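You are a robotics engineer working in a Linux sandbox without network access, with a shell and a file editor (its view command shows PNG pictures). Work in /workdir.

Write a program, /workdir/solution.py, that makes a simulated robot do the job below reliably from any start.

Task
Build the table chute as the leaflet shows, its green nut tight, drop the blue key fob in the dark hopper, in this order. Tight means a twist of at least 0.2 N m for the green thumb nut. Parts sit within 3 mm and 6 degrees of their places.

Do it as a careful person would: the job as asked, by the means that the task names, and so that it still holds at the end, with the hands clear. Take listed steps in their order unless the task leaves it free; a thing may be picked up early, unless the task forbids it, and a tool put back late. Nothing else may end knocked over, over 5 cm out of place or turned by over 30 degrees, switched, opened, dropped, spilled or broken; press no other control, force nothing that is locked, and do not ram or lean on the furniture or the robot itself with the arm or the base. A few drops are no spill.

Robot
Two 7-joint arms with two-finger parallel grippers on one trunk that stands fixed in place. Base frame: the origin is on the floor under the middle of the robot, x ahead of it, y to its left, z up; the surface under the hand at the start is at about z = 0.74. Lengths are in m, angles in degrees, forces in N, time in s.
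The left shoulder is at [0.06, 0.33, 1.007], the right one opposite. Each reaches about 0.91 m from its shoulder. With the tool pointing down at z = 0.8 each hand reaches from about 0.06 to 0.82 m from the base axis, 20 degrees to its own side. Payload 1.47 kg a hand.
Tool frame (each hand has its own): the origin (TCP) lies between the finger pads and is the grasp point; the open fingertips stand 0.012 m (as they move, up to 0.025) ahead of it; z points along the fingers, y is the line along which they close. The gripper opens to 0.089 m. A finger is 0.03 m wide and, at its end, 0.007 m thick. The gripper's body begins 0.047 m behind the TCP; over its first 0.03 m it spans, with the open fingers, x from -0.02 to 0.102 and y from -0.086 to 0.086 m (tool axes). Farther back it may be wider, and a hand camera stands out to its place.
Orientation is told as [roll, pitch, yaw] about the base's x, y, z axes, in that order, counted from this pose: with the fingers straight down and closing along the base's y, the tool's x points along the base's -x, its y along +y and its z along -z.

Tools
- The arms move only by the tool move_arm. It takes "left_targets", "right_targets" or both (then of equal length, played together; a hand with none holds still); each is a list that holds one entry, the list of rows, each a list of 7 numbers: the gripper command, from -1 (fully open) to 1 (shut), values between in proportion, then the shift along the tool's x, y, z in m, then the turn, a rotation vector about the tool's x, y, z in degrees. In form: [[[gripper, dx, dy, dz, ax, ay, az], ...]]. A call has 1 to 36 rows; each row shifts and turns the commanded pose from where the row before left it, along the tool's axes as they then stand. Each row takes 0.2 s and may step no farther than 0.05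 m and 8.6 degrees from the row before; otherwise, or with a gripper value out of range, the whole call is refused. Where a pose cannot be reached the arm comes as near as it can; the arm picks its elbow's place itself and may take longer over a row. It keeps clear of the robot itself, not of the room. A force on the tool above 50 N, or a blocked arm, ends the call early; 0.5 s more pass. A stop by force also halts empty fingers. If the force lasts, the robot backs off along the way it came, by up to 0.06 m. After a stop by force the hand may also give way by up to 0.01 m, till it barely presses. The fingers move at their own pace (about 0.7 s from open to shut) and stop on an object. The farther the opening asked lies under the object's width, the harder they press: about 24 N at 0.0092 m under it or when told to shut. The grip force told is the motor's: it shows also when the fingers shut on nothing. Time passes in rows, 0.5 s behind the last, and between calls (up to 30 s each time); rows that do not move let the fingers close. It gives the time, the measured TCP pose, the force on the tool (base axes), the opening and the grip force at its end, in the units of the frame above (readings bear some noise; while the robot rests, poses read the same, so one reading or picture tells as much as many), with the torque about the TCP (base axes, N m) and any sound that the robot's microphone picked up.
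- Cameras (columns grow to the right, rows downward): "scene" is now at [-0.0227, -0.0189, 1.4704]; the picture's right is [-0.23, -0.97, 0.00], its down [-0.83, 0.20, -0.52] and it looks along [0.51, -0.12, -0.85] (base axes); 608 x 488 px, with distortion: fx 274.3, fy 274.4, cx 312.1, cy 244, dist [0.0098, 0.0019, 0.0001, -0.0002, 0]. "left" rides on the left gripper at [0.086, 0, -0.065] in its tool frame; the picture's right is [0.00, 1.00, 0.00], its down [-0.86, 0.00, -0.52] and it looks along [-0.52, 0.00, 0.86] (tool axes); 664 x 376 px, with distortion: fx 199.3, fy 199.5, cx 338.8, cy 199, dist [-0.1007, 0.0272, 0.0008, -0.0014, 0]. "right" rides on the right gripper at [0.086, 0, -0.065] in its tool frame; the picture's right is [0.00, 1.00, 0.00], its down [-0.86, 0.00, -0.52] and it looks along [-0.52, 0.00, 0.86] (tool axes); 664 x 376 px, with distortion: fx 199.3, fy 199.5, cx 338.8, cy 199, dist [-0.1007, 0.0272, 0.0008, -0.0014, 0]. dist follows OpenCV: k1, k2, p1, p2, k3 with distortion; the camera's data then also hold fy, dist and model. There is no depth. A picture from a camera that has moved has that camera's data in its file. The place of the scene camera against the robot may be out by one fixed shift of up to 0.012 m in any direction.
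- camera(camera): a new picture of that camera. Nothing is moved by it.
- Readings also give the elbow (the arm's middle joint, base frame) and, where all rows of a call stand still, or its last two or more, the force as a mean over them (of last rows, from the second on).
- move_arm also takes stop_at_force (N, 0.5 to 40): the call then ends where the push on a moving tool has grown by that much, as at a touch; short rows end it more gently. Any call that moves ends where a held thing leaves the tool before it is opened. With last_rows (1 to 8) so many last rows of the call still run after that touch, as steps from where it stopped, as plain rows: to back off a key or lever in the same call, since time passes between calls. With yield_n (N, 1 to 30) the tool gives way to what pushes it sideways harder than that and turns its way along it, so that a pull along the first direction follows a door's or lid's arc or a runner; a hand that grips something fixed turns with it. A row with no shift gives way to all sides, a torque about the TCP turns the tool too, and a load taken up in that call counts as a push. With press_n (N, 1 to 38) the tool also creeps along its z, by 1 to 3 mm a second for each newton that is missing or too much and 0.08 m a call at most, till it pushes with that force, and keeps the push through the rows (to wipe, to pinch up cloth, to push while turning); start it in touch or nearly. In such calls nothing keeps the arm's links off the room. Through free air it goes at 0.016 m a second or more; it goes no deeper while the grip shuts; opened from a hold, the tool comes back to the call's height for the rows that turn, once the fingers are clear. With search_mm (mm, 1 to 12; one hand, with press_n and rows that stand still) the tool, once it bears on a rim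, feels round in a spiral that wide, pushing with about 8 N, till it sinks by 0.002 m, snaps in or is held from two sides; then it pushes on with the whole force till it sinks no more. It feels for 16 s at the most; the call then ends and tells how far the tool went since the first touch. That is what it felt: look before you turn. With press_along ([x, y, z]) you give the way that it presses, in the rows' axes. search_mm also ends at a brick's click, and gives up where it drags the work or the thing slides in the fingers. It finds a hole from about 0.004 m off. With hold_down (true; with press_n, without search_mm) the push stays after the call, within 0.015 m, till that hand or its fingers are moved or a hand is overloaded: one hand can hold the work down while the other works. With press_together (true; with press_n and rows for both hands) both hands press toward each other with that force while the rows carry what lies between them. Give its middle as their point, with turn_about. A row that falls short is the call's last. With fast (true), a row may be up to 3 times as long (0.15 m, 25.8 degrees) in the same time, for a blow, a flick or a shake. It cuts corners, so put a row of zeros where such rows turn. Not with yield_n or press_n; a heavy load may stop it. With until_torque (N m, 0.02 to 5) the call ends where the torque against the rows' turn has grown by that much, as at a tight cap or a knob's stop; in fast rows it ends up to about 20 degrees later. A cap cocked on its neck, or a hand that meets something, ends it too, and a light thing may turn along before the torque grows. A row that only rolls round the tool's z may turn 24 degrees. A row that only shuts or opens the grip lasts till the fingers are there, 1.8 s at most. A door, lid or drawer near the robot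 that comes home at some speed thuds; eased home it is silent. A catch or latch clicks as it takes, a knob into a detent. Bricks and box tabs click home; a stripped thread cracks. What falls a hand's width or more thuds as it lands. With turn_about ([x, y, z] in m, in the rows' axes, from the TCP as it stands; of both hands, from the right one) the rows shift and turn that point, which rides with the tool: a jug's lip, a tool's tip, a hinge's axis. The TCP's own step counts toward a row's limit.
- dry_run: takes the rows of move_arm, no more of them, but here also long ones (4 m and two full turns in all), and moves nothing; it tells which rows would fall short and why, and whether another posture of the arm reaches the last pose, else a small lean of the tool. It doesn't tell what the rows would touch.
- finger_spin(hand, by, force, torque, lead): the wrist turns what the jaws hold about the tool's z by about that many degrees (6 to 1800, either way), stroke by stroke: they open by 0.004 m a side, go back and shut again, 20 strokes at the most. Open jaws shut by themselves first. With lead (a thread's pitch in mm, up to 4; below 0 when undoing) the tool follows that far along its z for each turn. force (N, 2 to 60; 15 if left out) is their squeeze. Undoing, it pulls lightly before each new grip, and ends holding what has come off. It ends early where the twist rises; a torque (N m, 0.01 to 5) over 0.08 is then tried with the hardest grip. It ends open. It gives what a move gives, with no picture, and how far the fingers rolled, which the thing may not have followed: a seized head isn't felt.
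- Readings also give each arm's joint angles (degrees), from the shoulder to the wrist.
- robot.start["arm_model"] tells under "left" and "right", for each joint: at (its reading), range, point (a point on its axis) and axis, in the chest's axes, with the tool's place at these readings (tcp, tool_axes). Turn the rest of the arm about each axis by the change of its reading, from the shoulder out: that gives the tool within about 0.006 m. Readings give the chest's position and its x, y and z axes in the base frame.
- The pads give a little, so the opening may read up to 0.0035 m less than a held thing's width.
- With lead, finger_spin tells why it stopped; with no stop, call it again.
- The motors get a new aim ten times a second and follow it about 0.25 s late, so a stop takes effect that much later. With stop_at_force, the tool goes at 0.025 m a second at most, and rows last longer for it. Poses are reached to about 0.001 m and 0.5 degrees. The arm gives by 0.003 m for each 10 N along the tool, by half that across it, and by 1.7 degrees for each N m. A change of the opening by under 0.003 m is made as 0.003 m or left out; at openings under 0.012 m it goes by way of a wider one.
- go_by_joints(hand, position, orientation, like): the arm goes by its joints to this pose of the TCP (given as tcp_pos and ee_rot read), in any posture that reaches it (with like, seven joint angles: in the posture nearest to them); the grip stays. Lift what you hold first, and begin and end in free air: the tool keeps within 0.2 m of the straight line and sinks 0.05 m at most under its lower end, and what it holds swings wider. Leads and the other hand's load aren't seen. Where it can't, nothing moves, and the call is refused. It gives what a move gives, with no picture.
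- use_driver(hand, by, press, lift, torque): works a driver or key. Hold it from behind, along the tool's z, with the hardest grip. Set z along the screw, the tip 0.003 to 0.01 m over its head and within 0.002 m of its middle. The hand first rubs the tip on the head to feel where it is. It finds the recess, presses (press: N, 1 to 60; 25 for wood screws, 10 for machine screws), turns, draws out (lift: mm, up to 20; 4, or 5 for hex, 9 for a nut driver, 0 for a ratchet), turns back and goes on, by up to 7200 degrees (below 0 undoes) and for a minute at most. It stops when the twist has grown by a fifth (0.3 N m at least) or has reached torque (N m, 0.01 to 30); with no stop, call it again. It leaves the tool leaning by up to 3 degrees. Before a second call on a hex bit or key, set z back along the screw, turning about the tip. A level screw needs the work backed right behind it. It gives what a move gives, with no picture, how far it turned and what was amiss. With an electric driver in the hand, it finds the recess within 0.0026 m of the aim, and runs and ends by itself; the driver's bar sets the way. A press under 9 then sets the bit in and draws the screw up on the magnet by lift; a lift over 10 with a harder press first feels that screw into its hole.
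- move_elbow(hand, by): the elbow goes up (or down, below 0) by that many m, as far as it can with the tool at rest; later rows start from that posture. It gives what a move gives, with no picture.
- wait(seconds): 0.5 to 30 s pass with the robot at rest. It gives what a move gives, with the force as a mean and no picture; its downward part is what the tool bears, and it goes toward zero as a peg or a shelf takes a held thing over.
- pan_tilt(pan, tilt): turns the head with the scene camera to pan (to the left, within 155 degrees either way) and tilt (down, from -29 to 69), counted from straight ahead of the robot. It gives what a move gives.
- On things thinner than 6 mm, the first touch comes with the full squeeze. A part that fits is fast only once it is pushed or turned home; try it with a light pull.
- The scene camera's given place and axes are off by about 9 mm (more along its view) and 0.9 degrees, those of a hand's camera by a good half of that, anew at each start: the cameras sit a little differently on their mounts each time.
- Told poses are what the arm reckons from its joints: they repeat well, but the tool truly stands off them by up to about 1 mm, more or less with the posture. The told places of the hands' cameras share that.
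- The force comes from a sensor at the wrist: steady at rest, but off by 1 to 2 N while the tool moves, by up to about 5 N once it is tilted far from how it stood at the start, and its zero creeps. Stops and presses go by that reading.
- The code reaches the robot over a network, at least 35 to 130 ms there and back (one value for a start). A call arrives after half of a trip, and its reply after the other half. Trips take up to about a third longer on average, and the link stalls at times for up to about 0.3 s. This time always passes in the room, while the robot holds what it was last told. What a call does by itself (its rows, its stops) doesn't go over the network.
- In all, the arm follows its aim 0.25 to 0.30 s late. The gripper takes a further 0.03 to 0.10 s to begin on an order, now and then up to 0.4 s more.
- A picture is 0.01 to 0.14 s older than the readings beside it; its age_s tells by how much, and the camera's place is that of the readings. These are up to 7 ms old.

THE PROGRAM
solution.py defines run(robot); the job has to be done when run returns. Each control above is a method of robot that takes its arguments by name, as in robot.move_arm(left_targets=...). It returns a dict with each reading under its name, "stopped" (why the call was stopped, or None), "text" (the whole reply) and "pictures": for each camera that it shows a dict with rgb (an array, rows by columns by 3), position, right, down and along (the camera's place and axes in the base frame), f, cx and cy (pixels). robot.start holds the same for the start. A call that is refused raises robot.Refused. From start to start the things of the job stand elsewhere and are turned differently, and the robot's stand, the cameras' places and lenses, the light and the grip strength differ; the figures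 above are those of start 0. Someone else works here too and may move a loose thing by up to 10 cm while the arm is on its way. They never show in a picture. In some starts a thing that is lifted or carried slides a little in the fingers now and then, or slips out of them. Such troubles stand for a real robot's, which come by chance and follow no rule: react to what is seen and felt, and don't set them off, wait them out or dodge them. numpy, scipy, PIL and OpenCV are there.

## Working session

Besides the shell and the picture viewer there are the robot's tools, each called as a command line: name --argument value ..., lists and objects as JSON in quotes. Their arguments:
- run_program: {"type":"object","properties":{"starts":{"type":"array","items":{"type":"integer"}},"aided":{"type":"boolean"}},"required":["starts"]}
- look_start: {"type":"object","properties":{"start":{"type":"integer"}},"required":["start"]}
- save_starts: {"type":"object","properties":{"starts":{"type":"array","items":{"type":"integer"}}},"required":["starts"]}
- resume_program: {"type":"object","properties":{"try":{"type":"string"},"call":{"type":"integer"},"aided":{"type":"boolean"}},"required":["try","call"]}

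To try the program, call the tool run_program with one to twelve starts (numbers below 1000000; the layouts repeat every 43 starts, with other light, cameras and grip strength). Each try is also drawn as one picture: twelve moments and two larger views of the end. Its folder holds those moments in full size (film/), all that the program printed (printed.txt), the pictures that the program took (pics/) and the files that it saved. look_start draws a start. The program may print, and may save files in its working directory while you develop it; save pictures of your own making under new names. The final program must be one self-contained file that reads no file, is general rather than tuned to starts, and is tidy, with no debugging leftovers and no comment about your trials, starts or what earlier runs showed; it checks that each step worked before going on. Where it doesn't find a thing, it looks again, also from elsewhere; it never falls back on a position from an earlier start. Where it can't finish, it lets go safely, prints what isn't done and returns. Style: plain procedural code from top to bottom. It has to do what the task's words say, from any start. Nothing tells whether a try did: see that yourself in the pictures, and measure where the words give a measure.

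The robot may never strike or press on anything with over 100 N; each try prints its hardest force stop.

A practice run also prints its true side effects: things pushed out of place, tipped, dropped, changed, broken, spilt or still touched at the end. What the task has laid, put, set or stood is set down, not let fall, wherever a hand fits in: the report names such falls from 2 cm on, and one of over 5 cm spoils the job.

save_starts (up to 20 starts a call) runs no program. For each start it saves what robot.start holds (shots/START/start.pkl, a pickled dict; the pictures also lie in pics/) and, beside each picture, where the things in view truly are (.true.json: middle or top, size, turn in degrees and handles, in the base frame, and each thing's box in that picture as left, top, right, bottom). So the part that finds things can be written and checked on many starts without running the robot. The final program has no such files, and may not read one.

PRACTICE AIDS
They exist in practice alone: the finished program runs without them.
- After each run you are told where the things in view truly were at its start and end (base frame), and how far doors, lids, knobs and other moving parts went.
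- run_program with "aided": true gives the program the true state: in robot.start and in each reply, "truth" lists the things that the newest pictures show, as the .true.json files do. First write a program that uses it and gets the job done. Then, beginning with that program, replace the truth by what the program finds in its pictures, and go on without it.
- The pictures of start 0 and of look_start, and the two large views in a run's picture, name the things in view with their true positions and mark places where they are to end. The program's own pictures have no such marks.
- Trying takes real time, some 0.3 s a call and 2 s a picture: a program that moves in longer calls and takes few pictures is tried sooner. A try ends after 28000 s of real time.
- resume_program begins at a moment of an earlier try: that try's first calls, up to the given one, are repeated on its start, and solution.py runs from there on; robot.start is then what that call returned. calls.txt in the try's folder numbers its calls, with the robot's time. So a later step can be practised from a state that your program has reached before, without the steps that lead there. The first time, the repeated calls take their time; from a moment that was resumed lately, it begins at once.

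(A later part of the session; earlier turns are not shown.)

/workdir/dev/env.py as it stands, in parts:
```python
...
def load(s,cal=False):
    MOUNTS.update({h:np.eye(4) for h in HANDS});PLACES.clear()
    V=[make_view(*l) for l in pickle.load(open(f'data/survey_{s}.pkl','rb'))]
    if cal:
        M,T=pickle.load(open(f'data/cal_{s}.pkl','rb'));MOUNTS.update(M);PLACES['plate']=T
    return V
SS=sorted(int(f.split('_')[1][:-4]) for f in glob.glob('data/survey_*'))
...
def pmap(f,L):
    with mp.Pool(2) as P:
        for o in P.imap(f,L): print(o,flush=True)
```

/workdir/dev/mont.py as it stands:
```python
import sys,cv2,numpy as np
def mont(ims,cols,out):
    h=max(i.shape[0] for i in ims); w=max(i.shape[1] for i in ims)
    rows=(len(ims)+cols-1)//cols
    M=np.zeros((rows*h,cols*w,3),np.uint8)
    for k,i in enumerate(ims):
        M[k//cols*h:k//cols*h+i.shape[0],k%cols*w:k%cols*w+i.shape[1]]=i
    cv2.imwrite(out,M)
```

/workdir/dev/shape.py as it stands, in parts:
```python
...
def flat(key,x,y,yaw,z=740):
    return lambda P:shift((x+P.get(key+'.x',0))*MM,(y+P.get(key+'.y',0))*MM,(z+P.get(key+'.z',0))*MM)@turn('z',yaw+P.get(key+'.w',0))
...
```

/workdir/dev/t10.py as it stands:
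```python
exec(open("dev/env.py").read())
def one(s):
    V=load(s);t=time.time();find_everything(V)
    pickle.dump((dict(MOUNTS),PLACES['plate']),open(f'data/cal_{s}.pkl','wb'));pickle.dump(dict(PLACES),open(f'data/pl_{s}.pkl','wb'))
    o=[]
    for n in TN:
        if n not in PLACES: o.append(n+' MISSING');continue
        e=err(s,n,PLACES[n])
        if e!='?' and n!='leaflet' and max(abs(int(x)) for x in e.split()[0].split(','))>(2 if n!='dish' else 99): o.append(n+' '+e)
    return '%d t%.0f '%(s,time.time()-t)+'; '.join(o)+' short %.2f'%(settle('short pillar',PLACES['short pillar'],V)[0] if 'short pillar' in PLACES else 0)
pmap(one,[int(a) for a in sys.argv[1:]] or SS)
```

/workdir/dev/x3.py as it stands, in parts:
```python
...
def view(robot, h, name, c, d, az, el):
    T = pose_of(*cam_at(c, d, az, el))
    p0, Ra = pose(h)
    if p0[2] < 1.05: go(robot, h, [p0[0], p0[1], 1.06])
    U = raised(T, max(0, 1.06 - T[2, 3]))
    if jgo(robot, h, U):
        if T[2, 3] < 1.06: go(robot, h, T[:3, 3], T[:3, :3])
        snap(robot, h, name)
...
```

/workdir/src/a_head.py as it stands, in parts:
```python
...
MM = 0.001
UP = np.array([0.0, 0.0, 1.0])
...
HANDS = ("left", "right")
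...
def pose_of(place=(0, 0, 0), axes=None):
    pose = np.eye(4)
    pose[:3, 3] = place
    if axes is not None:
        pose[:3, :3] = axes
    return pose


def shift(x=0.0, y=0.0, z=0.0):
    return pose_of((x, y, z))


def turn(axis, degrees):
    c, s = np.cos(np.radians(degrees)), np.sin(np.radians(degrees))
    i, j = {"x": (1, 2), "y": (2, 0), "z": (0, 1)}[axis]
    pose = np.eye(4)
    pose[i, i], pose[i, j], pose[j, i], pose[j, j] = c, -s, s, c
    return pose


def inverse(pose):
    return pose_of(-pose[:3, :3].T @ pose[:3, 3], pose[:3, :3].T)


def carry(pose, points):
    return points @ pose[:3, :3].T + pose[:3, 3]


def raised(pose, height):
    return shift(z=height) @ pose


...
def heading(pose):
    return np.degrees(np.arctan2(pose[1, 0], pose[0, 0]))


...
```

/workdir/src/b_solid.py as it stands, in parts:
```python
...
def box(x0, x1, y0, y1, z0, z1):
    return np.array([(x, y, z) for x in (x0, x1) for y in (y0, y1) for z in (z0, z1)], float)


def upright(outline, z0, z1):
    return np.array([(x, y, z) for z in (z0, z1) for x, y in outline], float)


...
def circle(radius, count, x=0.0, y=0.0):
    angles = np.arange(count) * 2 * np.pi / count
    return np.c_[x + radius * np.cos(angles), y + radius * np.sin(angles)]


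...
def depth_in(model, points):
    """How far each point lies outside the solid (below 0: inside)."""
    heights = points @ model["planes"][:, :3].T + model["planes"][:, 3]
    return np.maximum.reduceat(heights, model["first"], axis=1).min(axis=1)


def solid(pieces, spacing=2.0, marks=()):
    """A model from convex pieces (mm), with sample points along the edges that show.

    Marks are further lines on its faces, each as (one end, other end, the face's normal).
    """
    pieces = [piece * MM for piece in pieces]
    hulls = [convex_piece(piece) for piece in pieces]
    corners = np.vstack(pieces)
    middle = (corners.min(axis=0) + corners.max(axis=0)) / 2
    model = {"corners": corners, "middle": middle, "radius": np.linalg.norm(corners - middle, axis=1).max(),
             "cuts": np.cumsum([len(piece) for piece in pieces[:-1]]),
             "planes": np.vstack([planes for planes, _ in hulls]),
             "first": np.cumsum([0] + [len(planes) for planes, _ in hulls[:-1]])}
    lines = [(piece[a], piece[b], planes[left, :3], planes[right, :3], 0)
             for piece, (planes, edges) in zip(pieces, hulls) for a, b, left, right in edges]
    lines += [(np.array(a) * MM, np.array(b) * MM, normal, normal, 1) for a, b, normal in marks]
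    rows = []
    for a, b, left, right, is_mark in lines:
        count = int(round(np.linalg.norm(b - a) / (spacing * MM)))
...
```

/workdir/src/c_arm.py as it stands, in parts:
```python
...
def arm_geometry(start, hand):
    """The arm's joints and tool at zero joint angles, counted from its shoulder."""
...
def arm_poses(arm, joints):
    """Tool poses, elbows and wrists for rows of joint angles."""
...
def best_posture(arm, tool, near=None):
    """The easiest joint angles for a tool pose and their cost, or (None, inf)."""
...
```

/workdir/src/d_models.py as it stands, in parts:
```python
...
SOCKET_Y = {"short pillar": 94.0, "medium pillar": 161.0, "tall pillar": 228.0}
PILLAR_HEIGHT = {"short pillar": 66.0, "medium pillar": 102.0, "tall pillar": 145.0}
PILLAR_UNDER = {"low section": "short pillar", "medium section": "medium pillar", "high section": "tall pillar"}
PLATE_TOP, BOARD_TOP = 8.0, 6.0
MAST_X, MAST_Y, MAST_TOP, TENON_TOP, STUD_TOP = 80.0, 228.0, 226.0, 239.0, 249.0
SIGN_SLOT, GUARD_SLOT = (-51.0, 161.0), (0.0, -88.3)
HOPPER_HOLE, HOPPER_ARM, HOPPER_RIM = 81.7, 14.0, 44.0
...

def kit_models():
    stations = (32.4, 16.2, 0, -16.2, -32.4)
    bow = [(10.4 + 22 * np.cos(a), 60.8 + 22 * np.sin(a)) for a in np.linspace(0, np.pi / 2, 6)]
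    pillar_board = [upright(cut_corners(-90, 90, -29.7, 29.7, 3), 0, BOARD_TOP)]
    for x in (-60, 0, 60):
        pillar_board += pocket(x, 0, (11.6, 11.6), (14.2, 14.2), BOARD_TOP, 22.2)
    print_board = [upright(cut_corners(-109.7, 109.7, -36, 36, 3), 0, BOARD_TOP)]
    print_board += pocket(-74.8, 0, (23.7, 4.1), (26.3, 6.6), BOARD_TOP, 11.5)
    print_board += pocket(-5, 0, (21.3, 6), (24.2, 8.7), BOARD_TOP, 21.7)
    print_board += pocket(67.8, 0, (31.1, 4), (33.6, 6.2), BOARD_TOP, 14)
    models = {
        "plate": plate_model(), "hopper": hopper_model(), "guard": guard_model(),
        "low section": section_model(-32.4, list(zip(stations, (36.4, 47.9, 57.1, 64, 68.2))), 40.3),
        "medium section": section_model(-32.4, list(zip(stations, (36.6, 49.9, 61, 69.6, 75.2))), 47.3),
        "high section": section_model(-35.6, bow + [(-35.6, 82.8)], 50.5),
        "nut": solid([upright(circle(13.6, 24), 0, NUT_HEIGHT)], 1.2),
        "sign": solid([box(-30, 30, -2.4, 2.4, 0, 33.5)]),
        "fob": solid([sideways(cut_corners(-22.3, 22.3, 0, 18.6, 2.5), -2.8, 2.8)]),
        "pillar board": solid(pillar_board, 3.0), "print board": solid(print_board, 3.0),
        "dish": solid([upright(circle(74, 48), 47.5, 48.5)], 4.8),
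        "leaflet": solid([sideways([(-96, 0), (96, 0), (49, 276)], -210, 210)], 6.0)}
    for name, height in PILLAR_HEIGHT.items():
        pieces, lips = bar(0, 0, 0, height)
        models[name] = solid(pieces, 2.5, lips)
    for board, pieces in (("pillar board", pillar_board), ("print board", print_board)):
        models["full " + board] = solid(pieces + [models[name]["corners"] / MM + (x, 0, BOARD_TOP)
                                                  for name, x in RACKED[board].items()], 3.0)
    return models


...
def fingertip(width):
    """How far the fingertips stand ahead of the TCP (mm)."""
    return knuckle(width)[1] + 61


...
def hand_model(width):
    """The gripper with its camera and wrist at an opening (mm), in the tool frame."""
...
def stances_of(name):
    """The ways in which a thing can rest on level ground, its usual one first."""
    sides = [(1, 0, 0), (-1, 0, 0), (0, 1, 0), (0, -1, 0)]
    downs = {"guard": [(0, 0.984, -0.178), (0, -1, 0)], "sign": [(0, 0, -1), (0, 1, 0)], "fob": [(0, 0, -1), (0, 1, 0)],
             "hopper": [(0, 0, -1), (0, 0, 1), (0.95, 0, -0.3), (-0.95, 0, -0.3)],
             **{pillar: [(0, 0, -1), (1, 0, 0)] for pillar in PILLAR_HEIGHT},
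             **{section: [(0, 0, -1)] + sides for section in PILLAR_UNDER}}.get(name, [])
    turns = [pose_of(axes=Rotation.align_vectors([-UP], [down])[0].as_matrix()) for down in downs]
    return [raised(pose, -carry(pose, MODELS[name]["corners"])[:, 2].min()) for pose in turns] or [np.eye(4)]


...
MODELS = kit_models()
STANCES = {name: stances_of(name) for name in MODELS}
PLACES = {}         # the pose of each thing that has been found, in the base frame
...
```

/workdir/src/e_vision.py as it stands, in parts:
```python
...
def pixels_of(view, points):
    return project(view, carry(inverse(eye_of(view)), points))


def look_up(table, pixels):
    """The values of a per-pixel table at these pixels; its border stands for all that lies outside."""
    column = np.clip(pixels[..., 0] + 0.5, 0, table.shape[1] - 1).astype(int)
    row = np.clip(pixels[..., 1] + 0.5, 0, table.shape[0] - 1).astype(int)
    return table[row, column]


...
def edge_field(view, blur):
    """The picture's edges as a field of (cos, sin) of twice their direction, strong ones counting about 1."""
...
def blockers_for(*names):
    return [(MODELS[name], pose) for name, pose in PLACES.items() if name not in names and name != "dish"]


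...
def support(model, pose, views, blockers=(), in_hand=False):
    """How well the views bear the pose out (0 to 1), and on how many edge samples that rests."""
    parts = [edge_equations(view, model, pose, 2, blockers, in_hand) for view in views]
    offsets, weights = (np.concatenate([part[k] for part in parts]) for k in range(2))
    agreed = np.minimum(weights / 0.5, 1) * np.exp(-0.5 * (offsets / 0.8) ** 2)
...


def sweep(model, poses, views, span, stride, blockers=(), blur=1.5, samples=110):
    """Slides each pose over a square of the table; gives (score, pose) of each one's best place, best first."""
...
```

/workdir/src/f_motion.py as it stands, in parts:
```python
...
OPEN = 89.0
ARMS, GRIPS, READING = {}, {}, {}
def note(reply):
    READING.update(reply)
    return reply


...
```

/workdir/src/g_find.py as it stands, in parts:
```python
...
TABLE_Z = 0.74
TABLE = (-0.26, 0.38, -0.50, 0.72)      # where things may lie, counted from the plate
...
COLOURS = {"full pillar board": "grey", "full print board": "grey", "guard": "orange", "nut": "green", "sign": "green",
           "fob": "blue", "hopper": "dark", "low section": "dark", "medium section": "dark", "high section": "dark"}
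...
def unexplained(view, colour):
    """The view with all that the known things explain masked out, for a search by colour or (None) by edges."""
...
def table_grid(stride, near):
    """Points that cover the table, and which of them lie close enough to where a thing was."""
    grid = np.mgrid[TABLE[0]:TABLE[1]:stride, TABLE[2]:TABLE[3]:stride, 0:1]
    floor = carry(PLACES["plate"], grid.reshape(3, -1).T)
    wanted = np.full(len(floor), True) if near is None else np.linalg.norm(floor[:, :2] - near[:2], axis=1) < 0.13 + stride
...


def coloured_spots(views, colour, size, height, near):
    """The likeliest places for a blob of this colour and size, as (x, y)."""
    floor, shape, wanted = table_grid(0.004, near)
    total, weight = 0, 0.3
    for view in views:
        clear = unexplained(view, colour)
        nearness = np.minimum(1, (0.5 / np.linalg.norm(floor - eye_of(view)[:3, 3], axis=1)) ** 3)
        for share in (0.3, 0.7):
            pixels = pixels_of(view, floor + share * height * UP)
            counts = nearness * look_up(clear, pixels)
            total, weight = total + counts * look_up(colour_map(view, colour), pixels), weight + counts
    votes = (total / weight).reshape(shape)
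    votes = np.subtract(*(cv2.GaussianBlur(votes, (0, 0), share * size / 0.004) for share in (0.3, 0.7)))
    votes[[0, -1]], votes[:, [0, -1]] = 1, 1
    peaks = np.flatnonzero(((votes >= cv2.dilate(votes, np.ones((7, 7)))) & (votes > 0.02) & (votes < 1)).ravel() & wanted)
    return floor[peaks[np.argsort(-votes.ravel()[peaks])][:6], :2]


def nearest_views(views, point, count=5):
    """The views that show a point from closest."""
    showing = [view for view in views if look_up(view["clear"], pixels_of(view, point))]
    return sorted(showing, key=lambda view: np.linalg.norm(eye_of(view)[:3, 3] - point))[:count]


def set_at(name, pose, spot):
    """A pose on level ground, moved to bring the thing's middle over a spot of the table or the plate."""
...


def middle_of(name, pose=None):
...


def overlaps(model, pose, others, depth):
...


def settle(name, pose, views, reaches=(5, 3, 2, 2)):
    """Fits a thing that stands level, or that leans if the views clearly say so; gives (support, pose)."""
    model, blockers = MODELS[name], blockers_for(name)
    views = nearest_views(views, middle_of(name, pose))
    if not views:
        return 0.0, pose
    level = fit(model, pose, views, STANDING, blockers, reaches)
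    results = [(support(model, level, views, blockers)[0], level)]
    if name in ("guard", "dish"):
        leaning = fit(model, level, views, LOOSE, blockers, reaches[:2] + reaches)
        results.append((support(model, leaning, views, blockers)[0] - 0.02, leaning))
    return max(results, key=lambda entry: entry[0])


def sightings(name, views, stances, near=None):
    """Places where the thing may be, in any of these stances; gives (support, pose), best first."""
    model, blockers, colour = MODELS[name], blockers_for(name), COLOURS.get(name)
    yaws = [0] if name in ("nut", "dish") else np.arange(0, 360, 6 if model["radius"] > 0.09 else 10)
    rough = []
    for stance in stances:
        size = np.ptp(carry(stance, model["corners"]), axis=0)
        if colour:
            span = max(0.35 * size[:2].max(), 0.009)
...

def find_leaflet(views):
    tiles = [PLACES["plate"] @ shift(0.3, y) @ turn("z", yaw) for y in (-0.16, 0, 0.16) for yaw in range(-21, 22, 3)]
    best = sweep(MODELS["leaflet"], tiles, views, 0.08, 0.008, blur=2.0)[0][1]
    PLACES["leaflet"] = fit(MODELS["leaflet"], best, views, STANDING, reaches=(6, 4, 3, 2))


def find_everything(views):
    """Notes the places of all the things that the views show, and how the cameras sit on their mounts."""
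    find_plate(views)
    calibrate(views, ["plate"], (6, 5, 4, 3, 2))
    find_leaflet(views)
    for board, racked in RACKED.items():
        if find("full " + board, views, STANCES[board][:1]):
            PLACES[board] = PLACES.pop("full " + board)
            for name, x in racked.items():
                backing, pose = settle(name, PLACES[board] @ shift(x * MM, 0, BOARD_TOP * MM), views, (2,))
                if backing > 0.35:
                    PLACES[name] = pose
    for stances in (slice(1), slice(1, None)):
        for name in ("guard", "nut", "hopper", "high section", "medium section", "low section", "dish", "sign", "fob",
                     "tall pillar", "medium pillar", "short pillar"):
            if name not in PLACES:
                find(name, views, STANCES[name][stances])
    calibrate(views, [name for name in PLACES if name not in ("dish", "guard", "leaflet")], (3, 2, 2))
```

View /workdir/view/a.png

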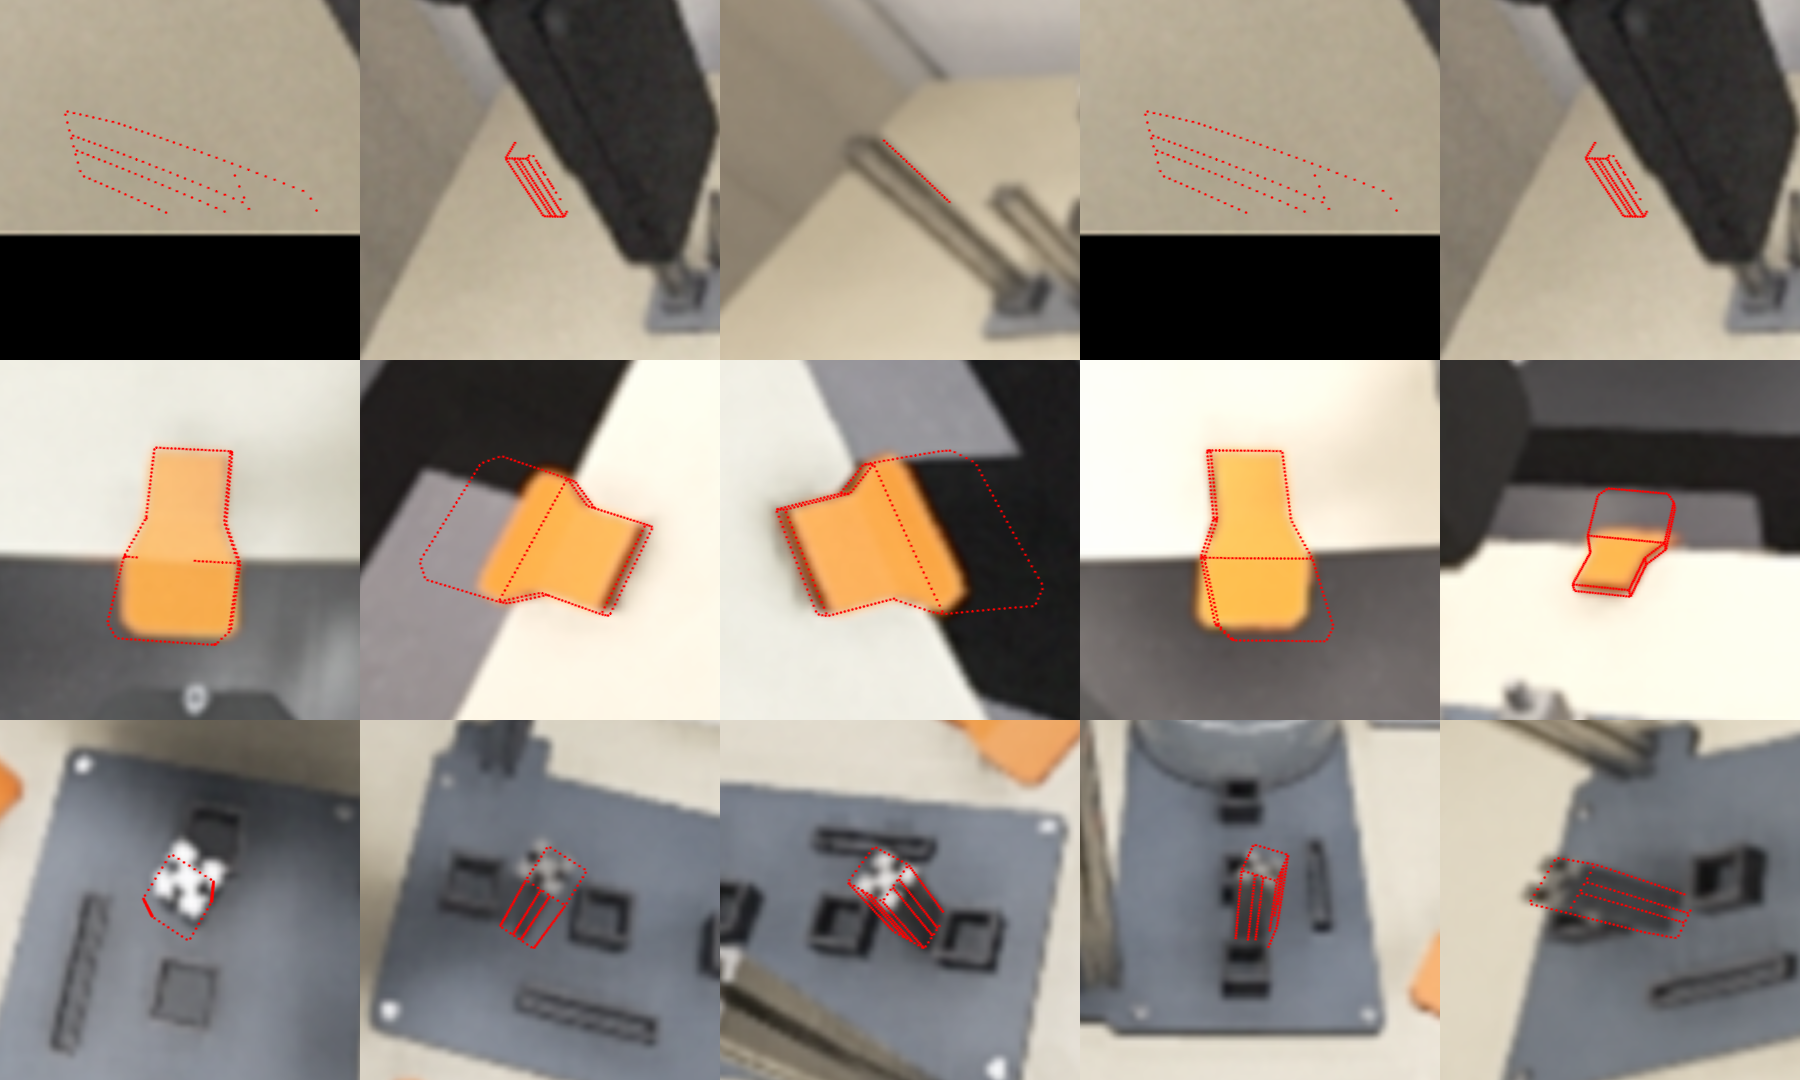

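```bash
cd /workdir; python - <<'E'
p='src/g_find.py';s=open(p).read()
a=s.index('def sightings');b=s.index('def find_leaflet')
s=s[:a]+'''def sightings(name, views, stance, near):
    """Places where the thing may be in this stance, as (support, pose)."""
    model, blockers, colour = MODELS[name], blockers_for(name), COLOURS.get(name)
    size = np.ptp(carry(stance, model["corners"]), axis=0)
    yaws = np.arange(0, 360, 6 if size.max() > 0.17 else 10) if colour else np.arange(0, 90 if size[2] > size[0] else 180, 10)
    turned = [turn("z", yaw) @ stance for yaw in ([0] if name in ("nut", "dish") else yaws)]
    if colour:
        spots, span = coloured_spots(views, colour, size[:2].mean(), size[2], near), max(0.35 * size[:2].max(), 0.009)
    else:
        floor, _, wanted = table_grid(0.08, near)
        bare = [dict(view, maps={1.2: edge_field(view, 1.2) * unexplained(view, None)[..., None]}) for view in views]
        tiles = [sweep(model, [set_at(name, pose, spot) for pose in turned[::2]], nearest_views(bare, spot),
                       0.04, 0.004, blur=1.2, samples=60)[0] for spot in floor[wanted] + (0.04, 0.04, 0)]
        spots, span = [middle_of(name, pose)[:2] for _, pose in sorted(tiles, key=lambda entry: -entry[0])[:10]], 0.008
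    found = []
    for spot in spots:
        rough = sweep(model, [set_at(name, pose, spot) for pose in turned], nearest_views(views, np.r_[spot, TABLE_Z]),
                      span, max(span / 9, 0.002), blockers, 1.5 if colour else 1.0)
        found += [(*settle(name, pose, views), pose) for _, pose in rough[:2]]
    found = [entry for entry in found if name == "dish" or not overlaps(model, entry[1], blockers, 0.005)]
    if found and colour and name != "nut":
        pose = max(found, key=lambda entry: entry[0])[2]
        middle = pose[:3, 3] if name == "hopper" else middle_of(name, pose)
        found += [settle(name, shift(*middle) @ turn("z", yaw) @ shift(*-middle) @ pose, views) for yaw in (90, 180, 270)]
    return [entry[:2] for entry in found]


def find(name, views, near=None):
    """Looks for a thing in the views, in one stance after the other, and notes its place if it is there."""
    PLACES.pop(name, None)
    rivals = [other for other in PILLAR_UNDER if name in PILLAR_UNDER and other != name and other not in PLACES]
    best, place = SEEN, None
    for stance in STANCES[name]:
        for backing, pose in sorted(sightings(name, views, stance, near), key=lambda entry: -entry[0]):
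            if backing > best and all(settle(other, pose, views)[0] < backing for other in rivals):
                best, place = backing, pose
        if best > SURE and name != "guard":
            break
    if place is not None:
        PLACES[name] = place
    return place is not None


'''+s[b:]
s=s.replace('''        if find("full " + board, views, STANCES[board][:1]):''','''        if find("full " + board, views):''')
s=s.replace('''    for stances in (slice(1), slice(1, None)):
        for name in ("guard", "nut", "hopper", "high section", "medium section", "low section", "dish", "sign", "fob",
                     "tall pillar", "medium pillar", "short pillar"):
            if name not in PLACES:
                find(name, views, STANCES[name][stances])
''','''    for name in ("guard", "nut", "hopper", "high section", "medium section", "low section", "dish", "sign", "fob",
                 "tall pillar", "medium pillar", "short pillar"):
        if name not in PLACES:
            find(name, views)
''')
s=s.replace('SEEN = 0.45                             # the support from which a thing counts as seen','SEEN, SURE = 0.42, 0.55                 # from this support on a thing counts as seen, or as seen for sure')
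open(p,'w').write(s)
p='src/e_vision.py';s=open(p).read()
s=s.replace('''    """How well the views bear the pose out (0 to 1), and on how many edge samples that rests."""''','''    """How well the views bear the pose out (0 to 1); few edge samples count for little."""''')
s=s.replace('return agreed.sum() / (len(agreed) + 15), len(agreed)','return agreed.sum() / max(len(agreed), 80)')
open(p,'w').write(s)
p='src/g_find.py';s=open(p).read()
s=s.replace('blockers)[0], level)','blockers), level)').replace('blockers)[0] - 0.02','blockers) - 0.02')
open(p,'w').write(s)
p='src/d_models.py';s=open(p).read()
s=s.replace('''    return [raised(pose, -carry(pose, MODELS[name]["corners"])[:, 2].min()) for pose in turns] or [np.eye(4)]''','''    stances = [raised(pose, -carry(pose, MODELS[name]["corners"])[:, 2].min()) for pose in turns] or [np.eye(4)]
    head_over_an_edge = shift(z=2.8 * MM) @ turn("x", -90)
    return stances + [head_over_an_edge] * (name == "guard")''')
open(p,'w').write(s)
E
grep -n "SEEN, SURE" src/g_find.py; python dev/t10.py
```

```text
5:SEEN, SURE = 0.42, 0.55                 # from this support on a thing counts as seen, or as seen for sure
0 t41  short 0.68
4 t40  short 0.68
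7 t38  short 0.68
9 t37  short 0.76
11 t44 short pillar 66,154,23 138; medium section -1,3,1 0; high section 0,3,0 0 short 0.16
14 t37 medium pillar 1,3,0 -2 short 0.65
17 t45 hopper 0,3,0 0; nut 0,4,0 -65; sign 0,4,0 0; fob 1,3,0 -1; print board 1,4,0 0 short 0.70
22 t43  short 0.74
23 t42 nut 1,3,0 156; guard 0,0,3 179; fob 2,4,0 0 short 0.62
30 t48 guard -3,0,0 -179 short 0.63
32 t44  short 0.66
38 t46  short 0.68
```

```bash
cd /workdir; python - <<'E'
p='src/g_find.py';s=open(p).read()
s=s.replace('''    showing = [view for view in views if look_up(view["clear"], pixels_of(view, point))]''','''    round_it = point + box(-1, 1, -1, 1, -1, 1) * 0.015
    showing = [view for view in views if look_up(view["clear"], pixels_of(view, round_it)).sum() > 1]''')
s=s.replace('''    return floor[peaks[np.argsort(-votes.ravel()[peaks])][:6], :2]''','''    peaks = peaks[np.argsort(-votes.ravel()[peaks])][:6]
    return floor[[peak for peak in peaks if votes.flat[peak] > 0.3 * votes.flat[peaks[0]]], :2]''')
open(p,'w').write(s)
p='src/d_models.py';s=open(p).read()
s=s.replace('''def kit_models():''','''def dish_body():
    inner, outer = circle(71, 16), circle(76.5, 16)
    return solid([upright(outer, 0, 3)] + [upright([inner[k - 1], inner[k], outer[k - 1], outer[k]], 3, 49.5)
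                                           for k in range(16)], 6.0)


def kit_models():''')
s=s.replace('''STANCES = {name''','''BODIES = {**MODELS, "dish": dish_body()}
STANCES = {name''')
open(p,'w').write(s)
E
cat > src/h_plan.py <<'E'
# ---------------------------------------------------------------- where the parts belong, and how they are held

ORDER = ("short pillar", "medium pillar", "tall pillar", "low section", "medium section", "high section",
         "hopper", "nut", "guard", "sign", "fob")
SOCKET_DEPTH = 15.0
STAND_OFF, LIFT = 0.08, 0.04        # a hand looks from so far behind its grip, and lifts by so much


def seat_of(name):
    """A part's place on the plate, and how far it goes in (m)."""
    if name in SOCKET_Y:
        x, y, z, yaw, depth = 0, SOCKET_Y[name], PLATE_TOP, 0, 19.5
    elif name in PILLAR_UNDER:
        pillar = PILLAR_UNDER[name]
        x, y, z, yaw, depth = 0, SOCKET_Y[pillar], PLATE_TOP + PILLAR_HEIGHT[pillar] - SOCKET_DEPTH, -90, SOCKET_DEPTH
    else:
        x, y, z, yaw, depth = {"hopper": (MAST_X - HOPPER_HOLE, MAST_Y, MAST_TOP, -90, STUD_TOP - MAST_TOP),
                               "nut": (MAST_X, MAST_Y, MAST_TOP + HOPPER_ARM, 0, STUD_TOP - MAST_TOP - HOPPER_ARM),
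                               "guard": (*GUARD_SLOT, PLATE_TOP, 0, 16.5), "sign": (*SIGN_SLOT, PLATE_TOP, -90, 10.3),
                               "fob": (MAST_X - HOPPER_HOLE, MAST_Y, MAST_TOP + 12, 45, HOPPER_RIM - 12)}[name]
    return shift(x * MM, y * MM, z * MM) @ turn("z", yaw), depth * MM


def likenesses(name):
    """The turns of a part that make no difference to the job."""
    middle = MODELS[name]["middle"]
    if name in SOCKET_Y:
        turns = [turn("z", yaw) @ turn("x", flip) for yaw in range(0, 360, 90) for flip in (0, 180)]
    elif name == "fob":
        turns = [turn("z", yaw) @ turn("x", flip) for yaw in range(0, 360, 45) for flip in (0, 90, 180, 270)]
    else:
        turns = [turn("z", yaw) for yaw in range(0, 360, 15 if name == "nut" else 360)]
    return [shift(*middle) @ pose @ shift(*-middle) for pose in turns]


def homes_of(name):
    return [PLACES["plate"] @ seat_of(name)[0] @ pose for pose in likenesses(name)]


def pinches_of(name):
    """Where a part can be pinched (mm): (closing axis, width, middle of the pinch, reach past it, demerit)."""
    x, y, z = np.eye(3)
    if name in PILLAR_HEIGHT:
        return [(axis, 19.8, (0, 0, height), 11, 0) for axis in (x, y) for height in (13, PILLAR_HEIGHT[name] - 13)]
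    if name in PILLAR_UNDER:
        top, length = {"low section": (43, 64.8), "medium section": (47, 64.8), "high section": (66, 68)}[name]
        return ([(y, 55.6, (offset, 0, top - max(offset, 0) / 2), 12, abs(offset) / 15) for offset in (0, -12, 12, -21, 21)]
                + [(y, 2.8, (0, side, top + 5), 9, 5) for side in (26.4, -26.4)]
                + [(x, length, (32.4 - length / 2, side, top - 21), 12, 5) for side in (26, -26)])
    return {"hopper": [(x, 32, (0, along, 7), 5.5, abs(along - HOPPER_HOLE) / 12) for along in (HOPPER_HOLE, 72, 62)],
            "nut": [(turn("z", yaw)[:3, 0], 27.2, (0, 0, 7), 5, 0) for yaw in range(0, 180, 15)],
            "guard": [(x, 58, (0, 0.454 * (along - 54.2), along), 9, 0) for along in (52, 58, 64, 70, 76)]
                     + [(x, 40.2, (0, 0, along), 7, 1.5) for along in (12, 22, 30)],
            "sign": [(x, 60, (0, across, 26), 9, abs(across) / 12) for across in (0, 6, -6)] + [(y, 4.8, (0, 0, 26), 9, 0)],
            "fob": [(y, 5.6, (0, 0, 13), 6, 0), (z, 18.6, (0, 0, 9.3), 4, 0), (x, 44.6, (0, 0, 12), 5, 2)]}[name]


def tilt_of(tool):
    return np.degrees(np.arccos(np.clip(-tool[2, 2], -1, 1)))


def pad_contact(name, hold, width):
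    """The area (mm2) in which the lesser pad touches the part."""
    patch = np.mgrid[-14:15:2, 0:1, fingertip(width) - 35:fingertip(width) - 1:2].reshape(3, -1).T
    return min(4 * np.sum(depth_in(MODELS[name], carry(hold, (patch + (0, side * (width / 2 - 0.8), 0)) * MM)) < 0)
               for side in (1, -1))


def grips_for(name, pose):
    """The ways to hold a thing that lies at this pose. A grip's hold is the tool's pose in the thing's frame."""
    floor = max(carry(pose, MODELS[name]["corners"])[:, 2].min(), TABLE_Z)
    grips = []
    for across, width, middle, past, demerit in pinches_of(name):
        if abs(pose[2, :3] @ across) > 0.35:
            continue
        first = -UP if abs(across[2]) < 0.5 else np.array([1.0, 0, 0])
        tips = box(-15.5, 15.5, -width / 2 - 7, width / 2 + 7, fingertip(width), fingertip(width)) * MM
        for angle in np.radians(np.arange(0, 360, 10)):
            along = first * np.cos(angle) + np.cross(across, first) * np.sin(angle)
            tool = pose @ pose_of((middle + along * (past - fingertip(width))) * MM,
                                  np.c_[np.cross(across, along), across, along])
            if tilt_of(tool) > 72:
                continue
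            sunk = floor + 1.5 * MM - carry(tool, tips)[:, 2].min()
            for lift in {max(sunk + extra * MM, 0) for extra in ((0, 3, 6.5) if name == "guard" else (0,))}:
                hold = inverse(pose) @ raised(tool, lift)
                area = pad_contact(name, hold, width)
                if area >= 30 and depth_in(hand_model(width + 3), carry(inverse(hold), MODELS[name]["points"])).min() > 0:
                    grips += [{"name": name, "hold": hold @ turn("z", roll), "width": width, "cost": demerit + 120 / area}
                              for roll in (0, 180)]
    return grips


# ---------------------------------------------------------------- room and reach

def gap_between(model, pose, other, other_pose, enough):
    """The distance between two solids, or enough if it is more than that."""
    gap = enough
    for a, b, to_b in ((model, other, inverse(other_pose) @ pose), (other, model, inverse(pose) @ other_pose)):
        if np.linalg.norm(carry(to_b, a["middle"]) - b["middle"]) < a["radius"] + b["radius"] + enough:
            points = carry(to_b, a["points"])
            points = points[(np.abs(points - b["middle"]) < b["half"] + enough).all(axis=1)]
            if len(points):
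                gap = min(gap, depth_in(b, points).min())
    return gap


def room_for(model, pose, skip=(), enough=0.03):
    """How far a solid at this pose is from the table and from all things but those to skip."""
    gaps = [gap_between(model, pose, BODIES[name], place, enough) for name, place in PLACES.items() if name not in skip]
    return min(gaps + [enough] + [carry(pose, model["corners"])[:, 2].min() - TABLE_Z] * ("table" not in skip))


def forearm_room(hand, joints):
    """How far the wrist and the forearm are from the table and all things."""
    tools, elbows, wrists = arm_poses(ARMS[hand], joints)
    points = np.vstack([carry(tools[0], -0.25 * UP), wrists + np.linspace(0, 0.8, 7)[:, None] * (elbows - wrists)])
    gaps = [depth_in(BODIES[name], carry(inverse(place), points)).min() for name, place in PLACES.items()]
    return min(gaps + [points[:, 2].min() - TABLE_Z]) - 0.055


def openings(width):
    """The openings (mm) with which a hand may come to a thing of this width or leave it, widest first."""
    return [min(max(width + extra, 13), OPEN) for extra in (20, 12, 7)]


def reach_cost(hand, tool, ways):
    """What it costs the arm to reach this pose and the ends of the ways that lead to it; inf if it can't."""
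    joints, cost = best_posture(ARMS[hand], tool)
    for way in ways:
        if joints is not None:
            cost = max(cost, best_posture(ARMS[hand], shift(*way) @ tool, joints)[1])
    return 0.35 * cost + (tilt_of(tool) / 35) ** 2


def crowding(hand, tool, grip, way, ways_out):
    """What the nearness of other things costs a hand at a grip, as (cost, opening, way out).

    The shut hand has to pass along the way, and the open one along one of the ways out.
    """
    name, shut = grip["name"], hand_model(grip["width"])
    joints = best_posture(ARMS[hand], tool)[0]
    best = (np.inf, None, None)
    if room_for(shut, tool, [name]) < 0.7 * MM or forearm_room(hand, joints) < 0.005:
        return best
    passing = min(room_for(shut, shift(*way * share) @ tool, [name]) for share in (0.15, 0.4, 0.7, 1))
    for k, opening in enumerate(openings(grip["width"])):
        for way_out in ways_out:
            poses = [shift(*way_out * share) @ raised(tool, 0.005) for share in (0, 0.15, 0.35, 0.65, 1)]
            room = min([passing] + [room_for(hand_model(opening), pose, [name]) for pose in poses])
            if room > 1.5 * MM:
                best = min(best, (0.5 * k + (5 * MM / room) ** 2, opening, way_out), key=lambda entry: entry[0])
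            if room > 7 * MM:
                return best
    return best


def ways_back(hand, tool):
    """The straight ways between a grip and the pose from which the hand looks at it."""
    ways = [-STAND_OFF * tool[:3, 2]] + [STAND_OFF * UP] * int(tilt_of(tool) > 5)
    return [way for way in ways if np.isfinite(reach_cost(hand, tool, [way]))]


def stop_cost(hand, grip, pose, rise, known, exact):
    """What it costs to take or leave a thing at this pose, as (cost, opening, way out); by reach alone unless exact."""
    tool = pose @ grip["hold"]
    key = (hand, exact, round(grip["width"]), np.round(tool, 4).__add__(0.0).tobytes())
    if key not in known:
        cost = reach_cost(hand, tool, [rise * UP]) if tilt_of(tool) < 72 else np.inf
        known[key] = (cost, None, None)
        if exact and np.isfinite(cost):
            extra, opening, way = crowding(hand, tool, grip, rise * UP, ways_back(hand, tool))
            known[key] = (cost + extra, opening, way)
    return known[key]


def best_move(name, pose, goals, rise, grips=None, enough=0.0):
    """The best hand and grip to bring a thing from its pose to one of the goals, or None."""
    known, options, best = {}, [], None
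    for grip in grips_for(name, pose) if grips is None else grips:
        for hand in HANDS:
            taking = grip["cost"] + 0.3 * (hand != BUSY["hand"]) + stop_cost(hand, grip, pose, LIFT, known, False)[0]
            if np.isfinite(taking):
                options += [(taking + stop_cost(hand, grip, goal, rise, known, False)[0], hand, grip, goal) for goal in goals]
    for least, hand, grip, goal in sorted(options, key=lambda entry: entry[0]):
        if not least < (best["cost"] if best else np.inf) or best and best["cost"] < enough:
            break
        taking = stop_cost(hand, grip, pose, LIFT, known, True)
        leaving = stop_cost(hand, grip, goal, rise, known, True) if np.isfinite(taking[0]) else taking
        cost = grip["cost"] + 0.3 * (hand != BUSY["hand"]) + taking[0] + leaving[0]
        if cost < (best["cost"] if best else np.inf):
            best = {**grip, "cost": cost, "hand": hand, "goal": goal, "rise": rise, "coming": taking[1:], "going": leaving[1:]}
    return best


BUSY = {"hand": "left"}


E
python - <<'E'
p='/workdir/src/b_solid.py';s=open(p).read()
s=s.replace('''    model = {"corners": corners, "middle": middle, "radius": np.linalg.norm(corners - middle, axis=1).max(),
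''','''    model = {"corners": corners, "middle": middle, "half": corners.max(axis=0) - middle,
             "radius": np.linalg.norm(corners - middle, axis=1).max(),
''')
open(p,'w').write(s)
E
cat >> dev/env.py <<'E'
def true_scene(s):
    "PLACES from the truth files, else from the survey"
    st=pickle.load(open(f'shots/{s}/start.pkl','rb'))
    for h in HANDS: ARMS[h]=arm_geometry(st,h);GRIPS[h]=OPEN
    note(st);PLACES.clear()
    if os.path.exists(f'data/pl_{s}.pkl'): PLACES.update(pickle.load(open(f'data/pl_{s}.pkl','rb')))
    else: return False
    return True
def desc(m,pose):
    if m is None: return 'NONE'
    a,b=pose@m['hold'],m['goal']@m['hold']
    return '%s c%.1f w%.0f tilt %.0f/%.0f cam %.0f/%.0f open %.0f/%.0f'%(m['hand'][0],m['cost'],m['width'],tilt_of(a),tilt_of(b),heading(a),heading(b),m['coming'][0],m['going'][0])
E
cat > dev/p1.py <<'E'
exec(open("dev/env.py").read())
def one(s):
    true_scene(s);o=[str(s)]
    for n in ORDER:
        t=time.time();P=PLACES[n];m=best_move(n,P,homes_of(n),seat_of(n)[1]+0.012)
        o.append('  %s: %s t%.1f'%(n,desc(m,P),time.time()-t));PLACES[n]=homes_of(n)[0]
    return '\n'.join(o)
pmap(one,[int(a) for a in sys.argv[1:]] or SS)
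E
python dev/t10.py 11; python dev/p1.py 0 4 9 11
```

```text
11 t42 short pillar 50,174,23 156; medium section -1,3,1 0; high section 0,3,0 0 short 0.10
0
  short pillar: l c2.3 w20 tilt 10/10 cam -85/90 open 40/40 t1.9
  medium pillar: l c0.4 w20 tilt 0/0 cam -108/90 open 40/40 t0.4
  tall pillar: l c0.4 w20 tilt 0/0 cam 73/180 open 40/40 t0.3
  low section: l c0.3 w56 tilt 0/0 cam 76/90 open 76/76 t0.9
  medium section: l c0.3 w56 tilt 0/0 cam -56/-90 open 76/76 t0.7
  high section: l c0.6 w56 tilt 0/0 cam -29/-90 open 76/76 t1.0
  hopper: r c1.8 w32 tilt 0/0 cam 95/-0 open 52/52 t0.4
  nut: r c2.9 w27 tilt 0/0 cam -123/-15 open 47/47 t2.4
  guard: r c5.8 w58 tilt 43/40 cam -104/-90 open 78/78 t0.9
  sign: r c10.6 w60 tilt 30/30 cam 178/180 open 80/80 t2.4
  fob: l c2.0 w6 tilt 0/0 cam -93/180 open 26/26 t0.7
4
  short pillar: l c2.0 w20 tilt 10/10 cam -78/90 open 40/40 t2.9
  medium pillar: l c0.4 w20 tilt 0/0 cam -86/90 open 40/40 t0.4
  tall pillar: l c0.6 w20 tilt 10/10 cam -3/180 open 40/40 t0.4
  low section: l c0.5 w56 tilt 0/0 cam 67/90 open 76/76 t0.8
  medium section: l c0.6 w56 tilt 10/10 cam 79/90 open 76/76 t0.7
  high section: r c0.9 w56 tilt 0/0 cam 72/-90 open 76/76 t0.8
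  hopper: r c1.7 w32 tilt 0/0 cam -30/-0 open 52/52 t0.3
  nut: r c3.2 w27 tilt 0/0 cam 99/150 open 47/47 t2.0
  guard: r c5.6 w58 tilt 32/50 cam 6/90 open 78/78 t0.8
  sign: l c7.3 w60 tilt 30/30 cam 178/180 open 80/80 t3.1
  fob: l c1.6 w6 tilt 0/0 cam -91/-0 open 26/26 t0.9
9
  short pillar: l c0.6 w20 tilt 10/10 cam -4/180 open 40/40 t0.3
  medium pillar: l c2.2 w20 tilt 30/30 cam 81/-0 open 40/40 t0.4
  tall pillar: l c0.6 w20 tilt 10/10 cam -9/-90 open 40/40 t0.2
  low section: l c1.0 w56 tilt 10/10 cam -77/-90 open 76/76 t0.5
  medium section: l c0.5 w56 tilt 10/10 cam -88/-90 open 76/76 t0.5
  high section: l c1.3 w56 tilt 20/20 cam -17/-90 open 76/76 t0.3
  hopper: r c2.7 w32 tilt 20/20 cam 40/-0 open 52/52 t0.2
  nut: r c5.9 w27 tilt 20/20 cam -14/30 open 47/47 t0.6
  guard: r c4.7 w58 tilt 38/40 cam 3/-90 open 78/78 t0.8
  sign: NONE t1.9
  fob: NONE t0.6
11
  short pillar: l c1.1 w20 tilt 20/20 cam 166/-1 open 40/40 t0.3
  medium pillar: l c0.4 w20 tilt 0/0 cam -89/89 open 40/40 t0.3
  tall pillar: l c0.6 w20 tilt 0/0 cam 3/-91 open 40/40 t0.3
  low section: l c0.3 w56 tilt 0/0 cam 95/89 open 76/76 t0.6
  medium section: l c0.7 w56 tilt 0/0 cam 116/89 open 76/76 t0.7
  high section: l c0.8 w56 tilt 0/0 cam 108/-91 open 76/76 t0.6
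  hopper: r c2.7 w32 tilt 20/20 cam -99/-1 open 52/52 t0.2
  nut: l c5.6 w27 tilt 20/20 cam -60/-136 open 47/47 t3.6
  guard: r c8.2 w58 tilt 16/60 cam -151/89 open 70/78 t2.8
  sign: NONE t3.2
  fob: l c1.6 w6 tilt 0/0 cam -104/-1 open 26/26 t0.7
```

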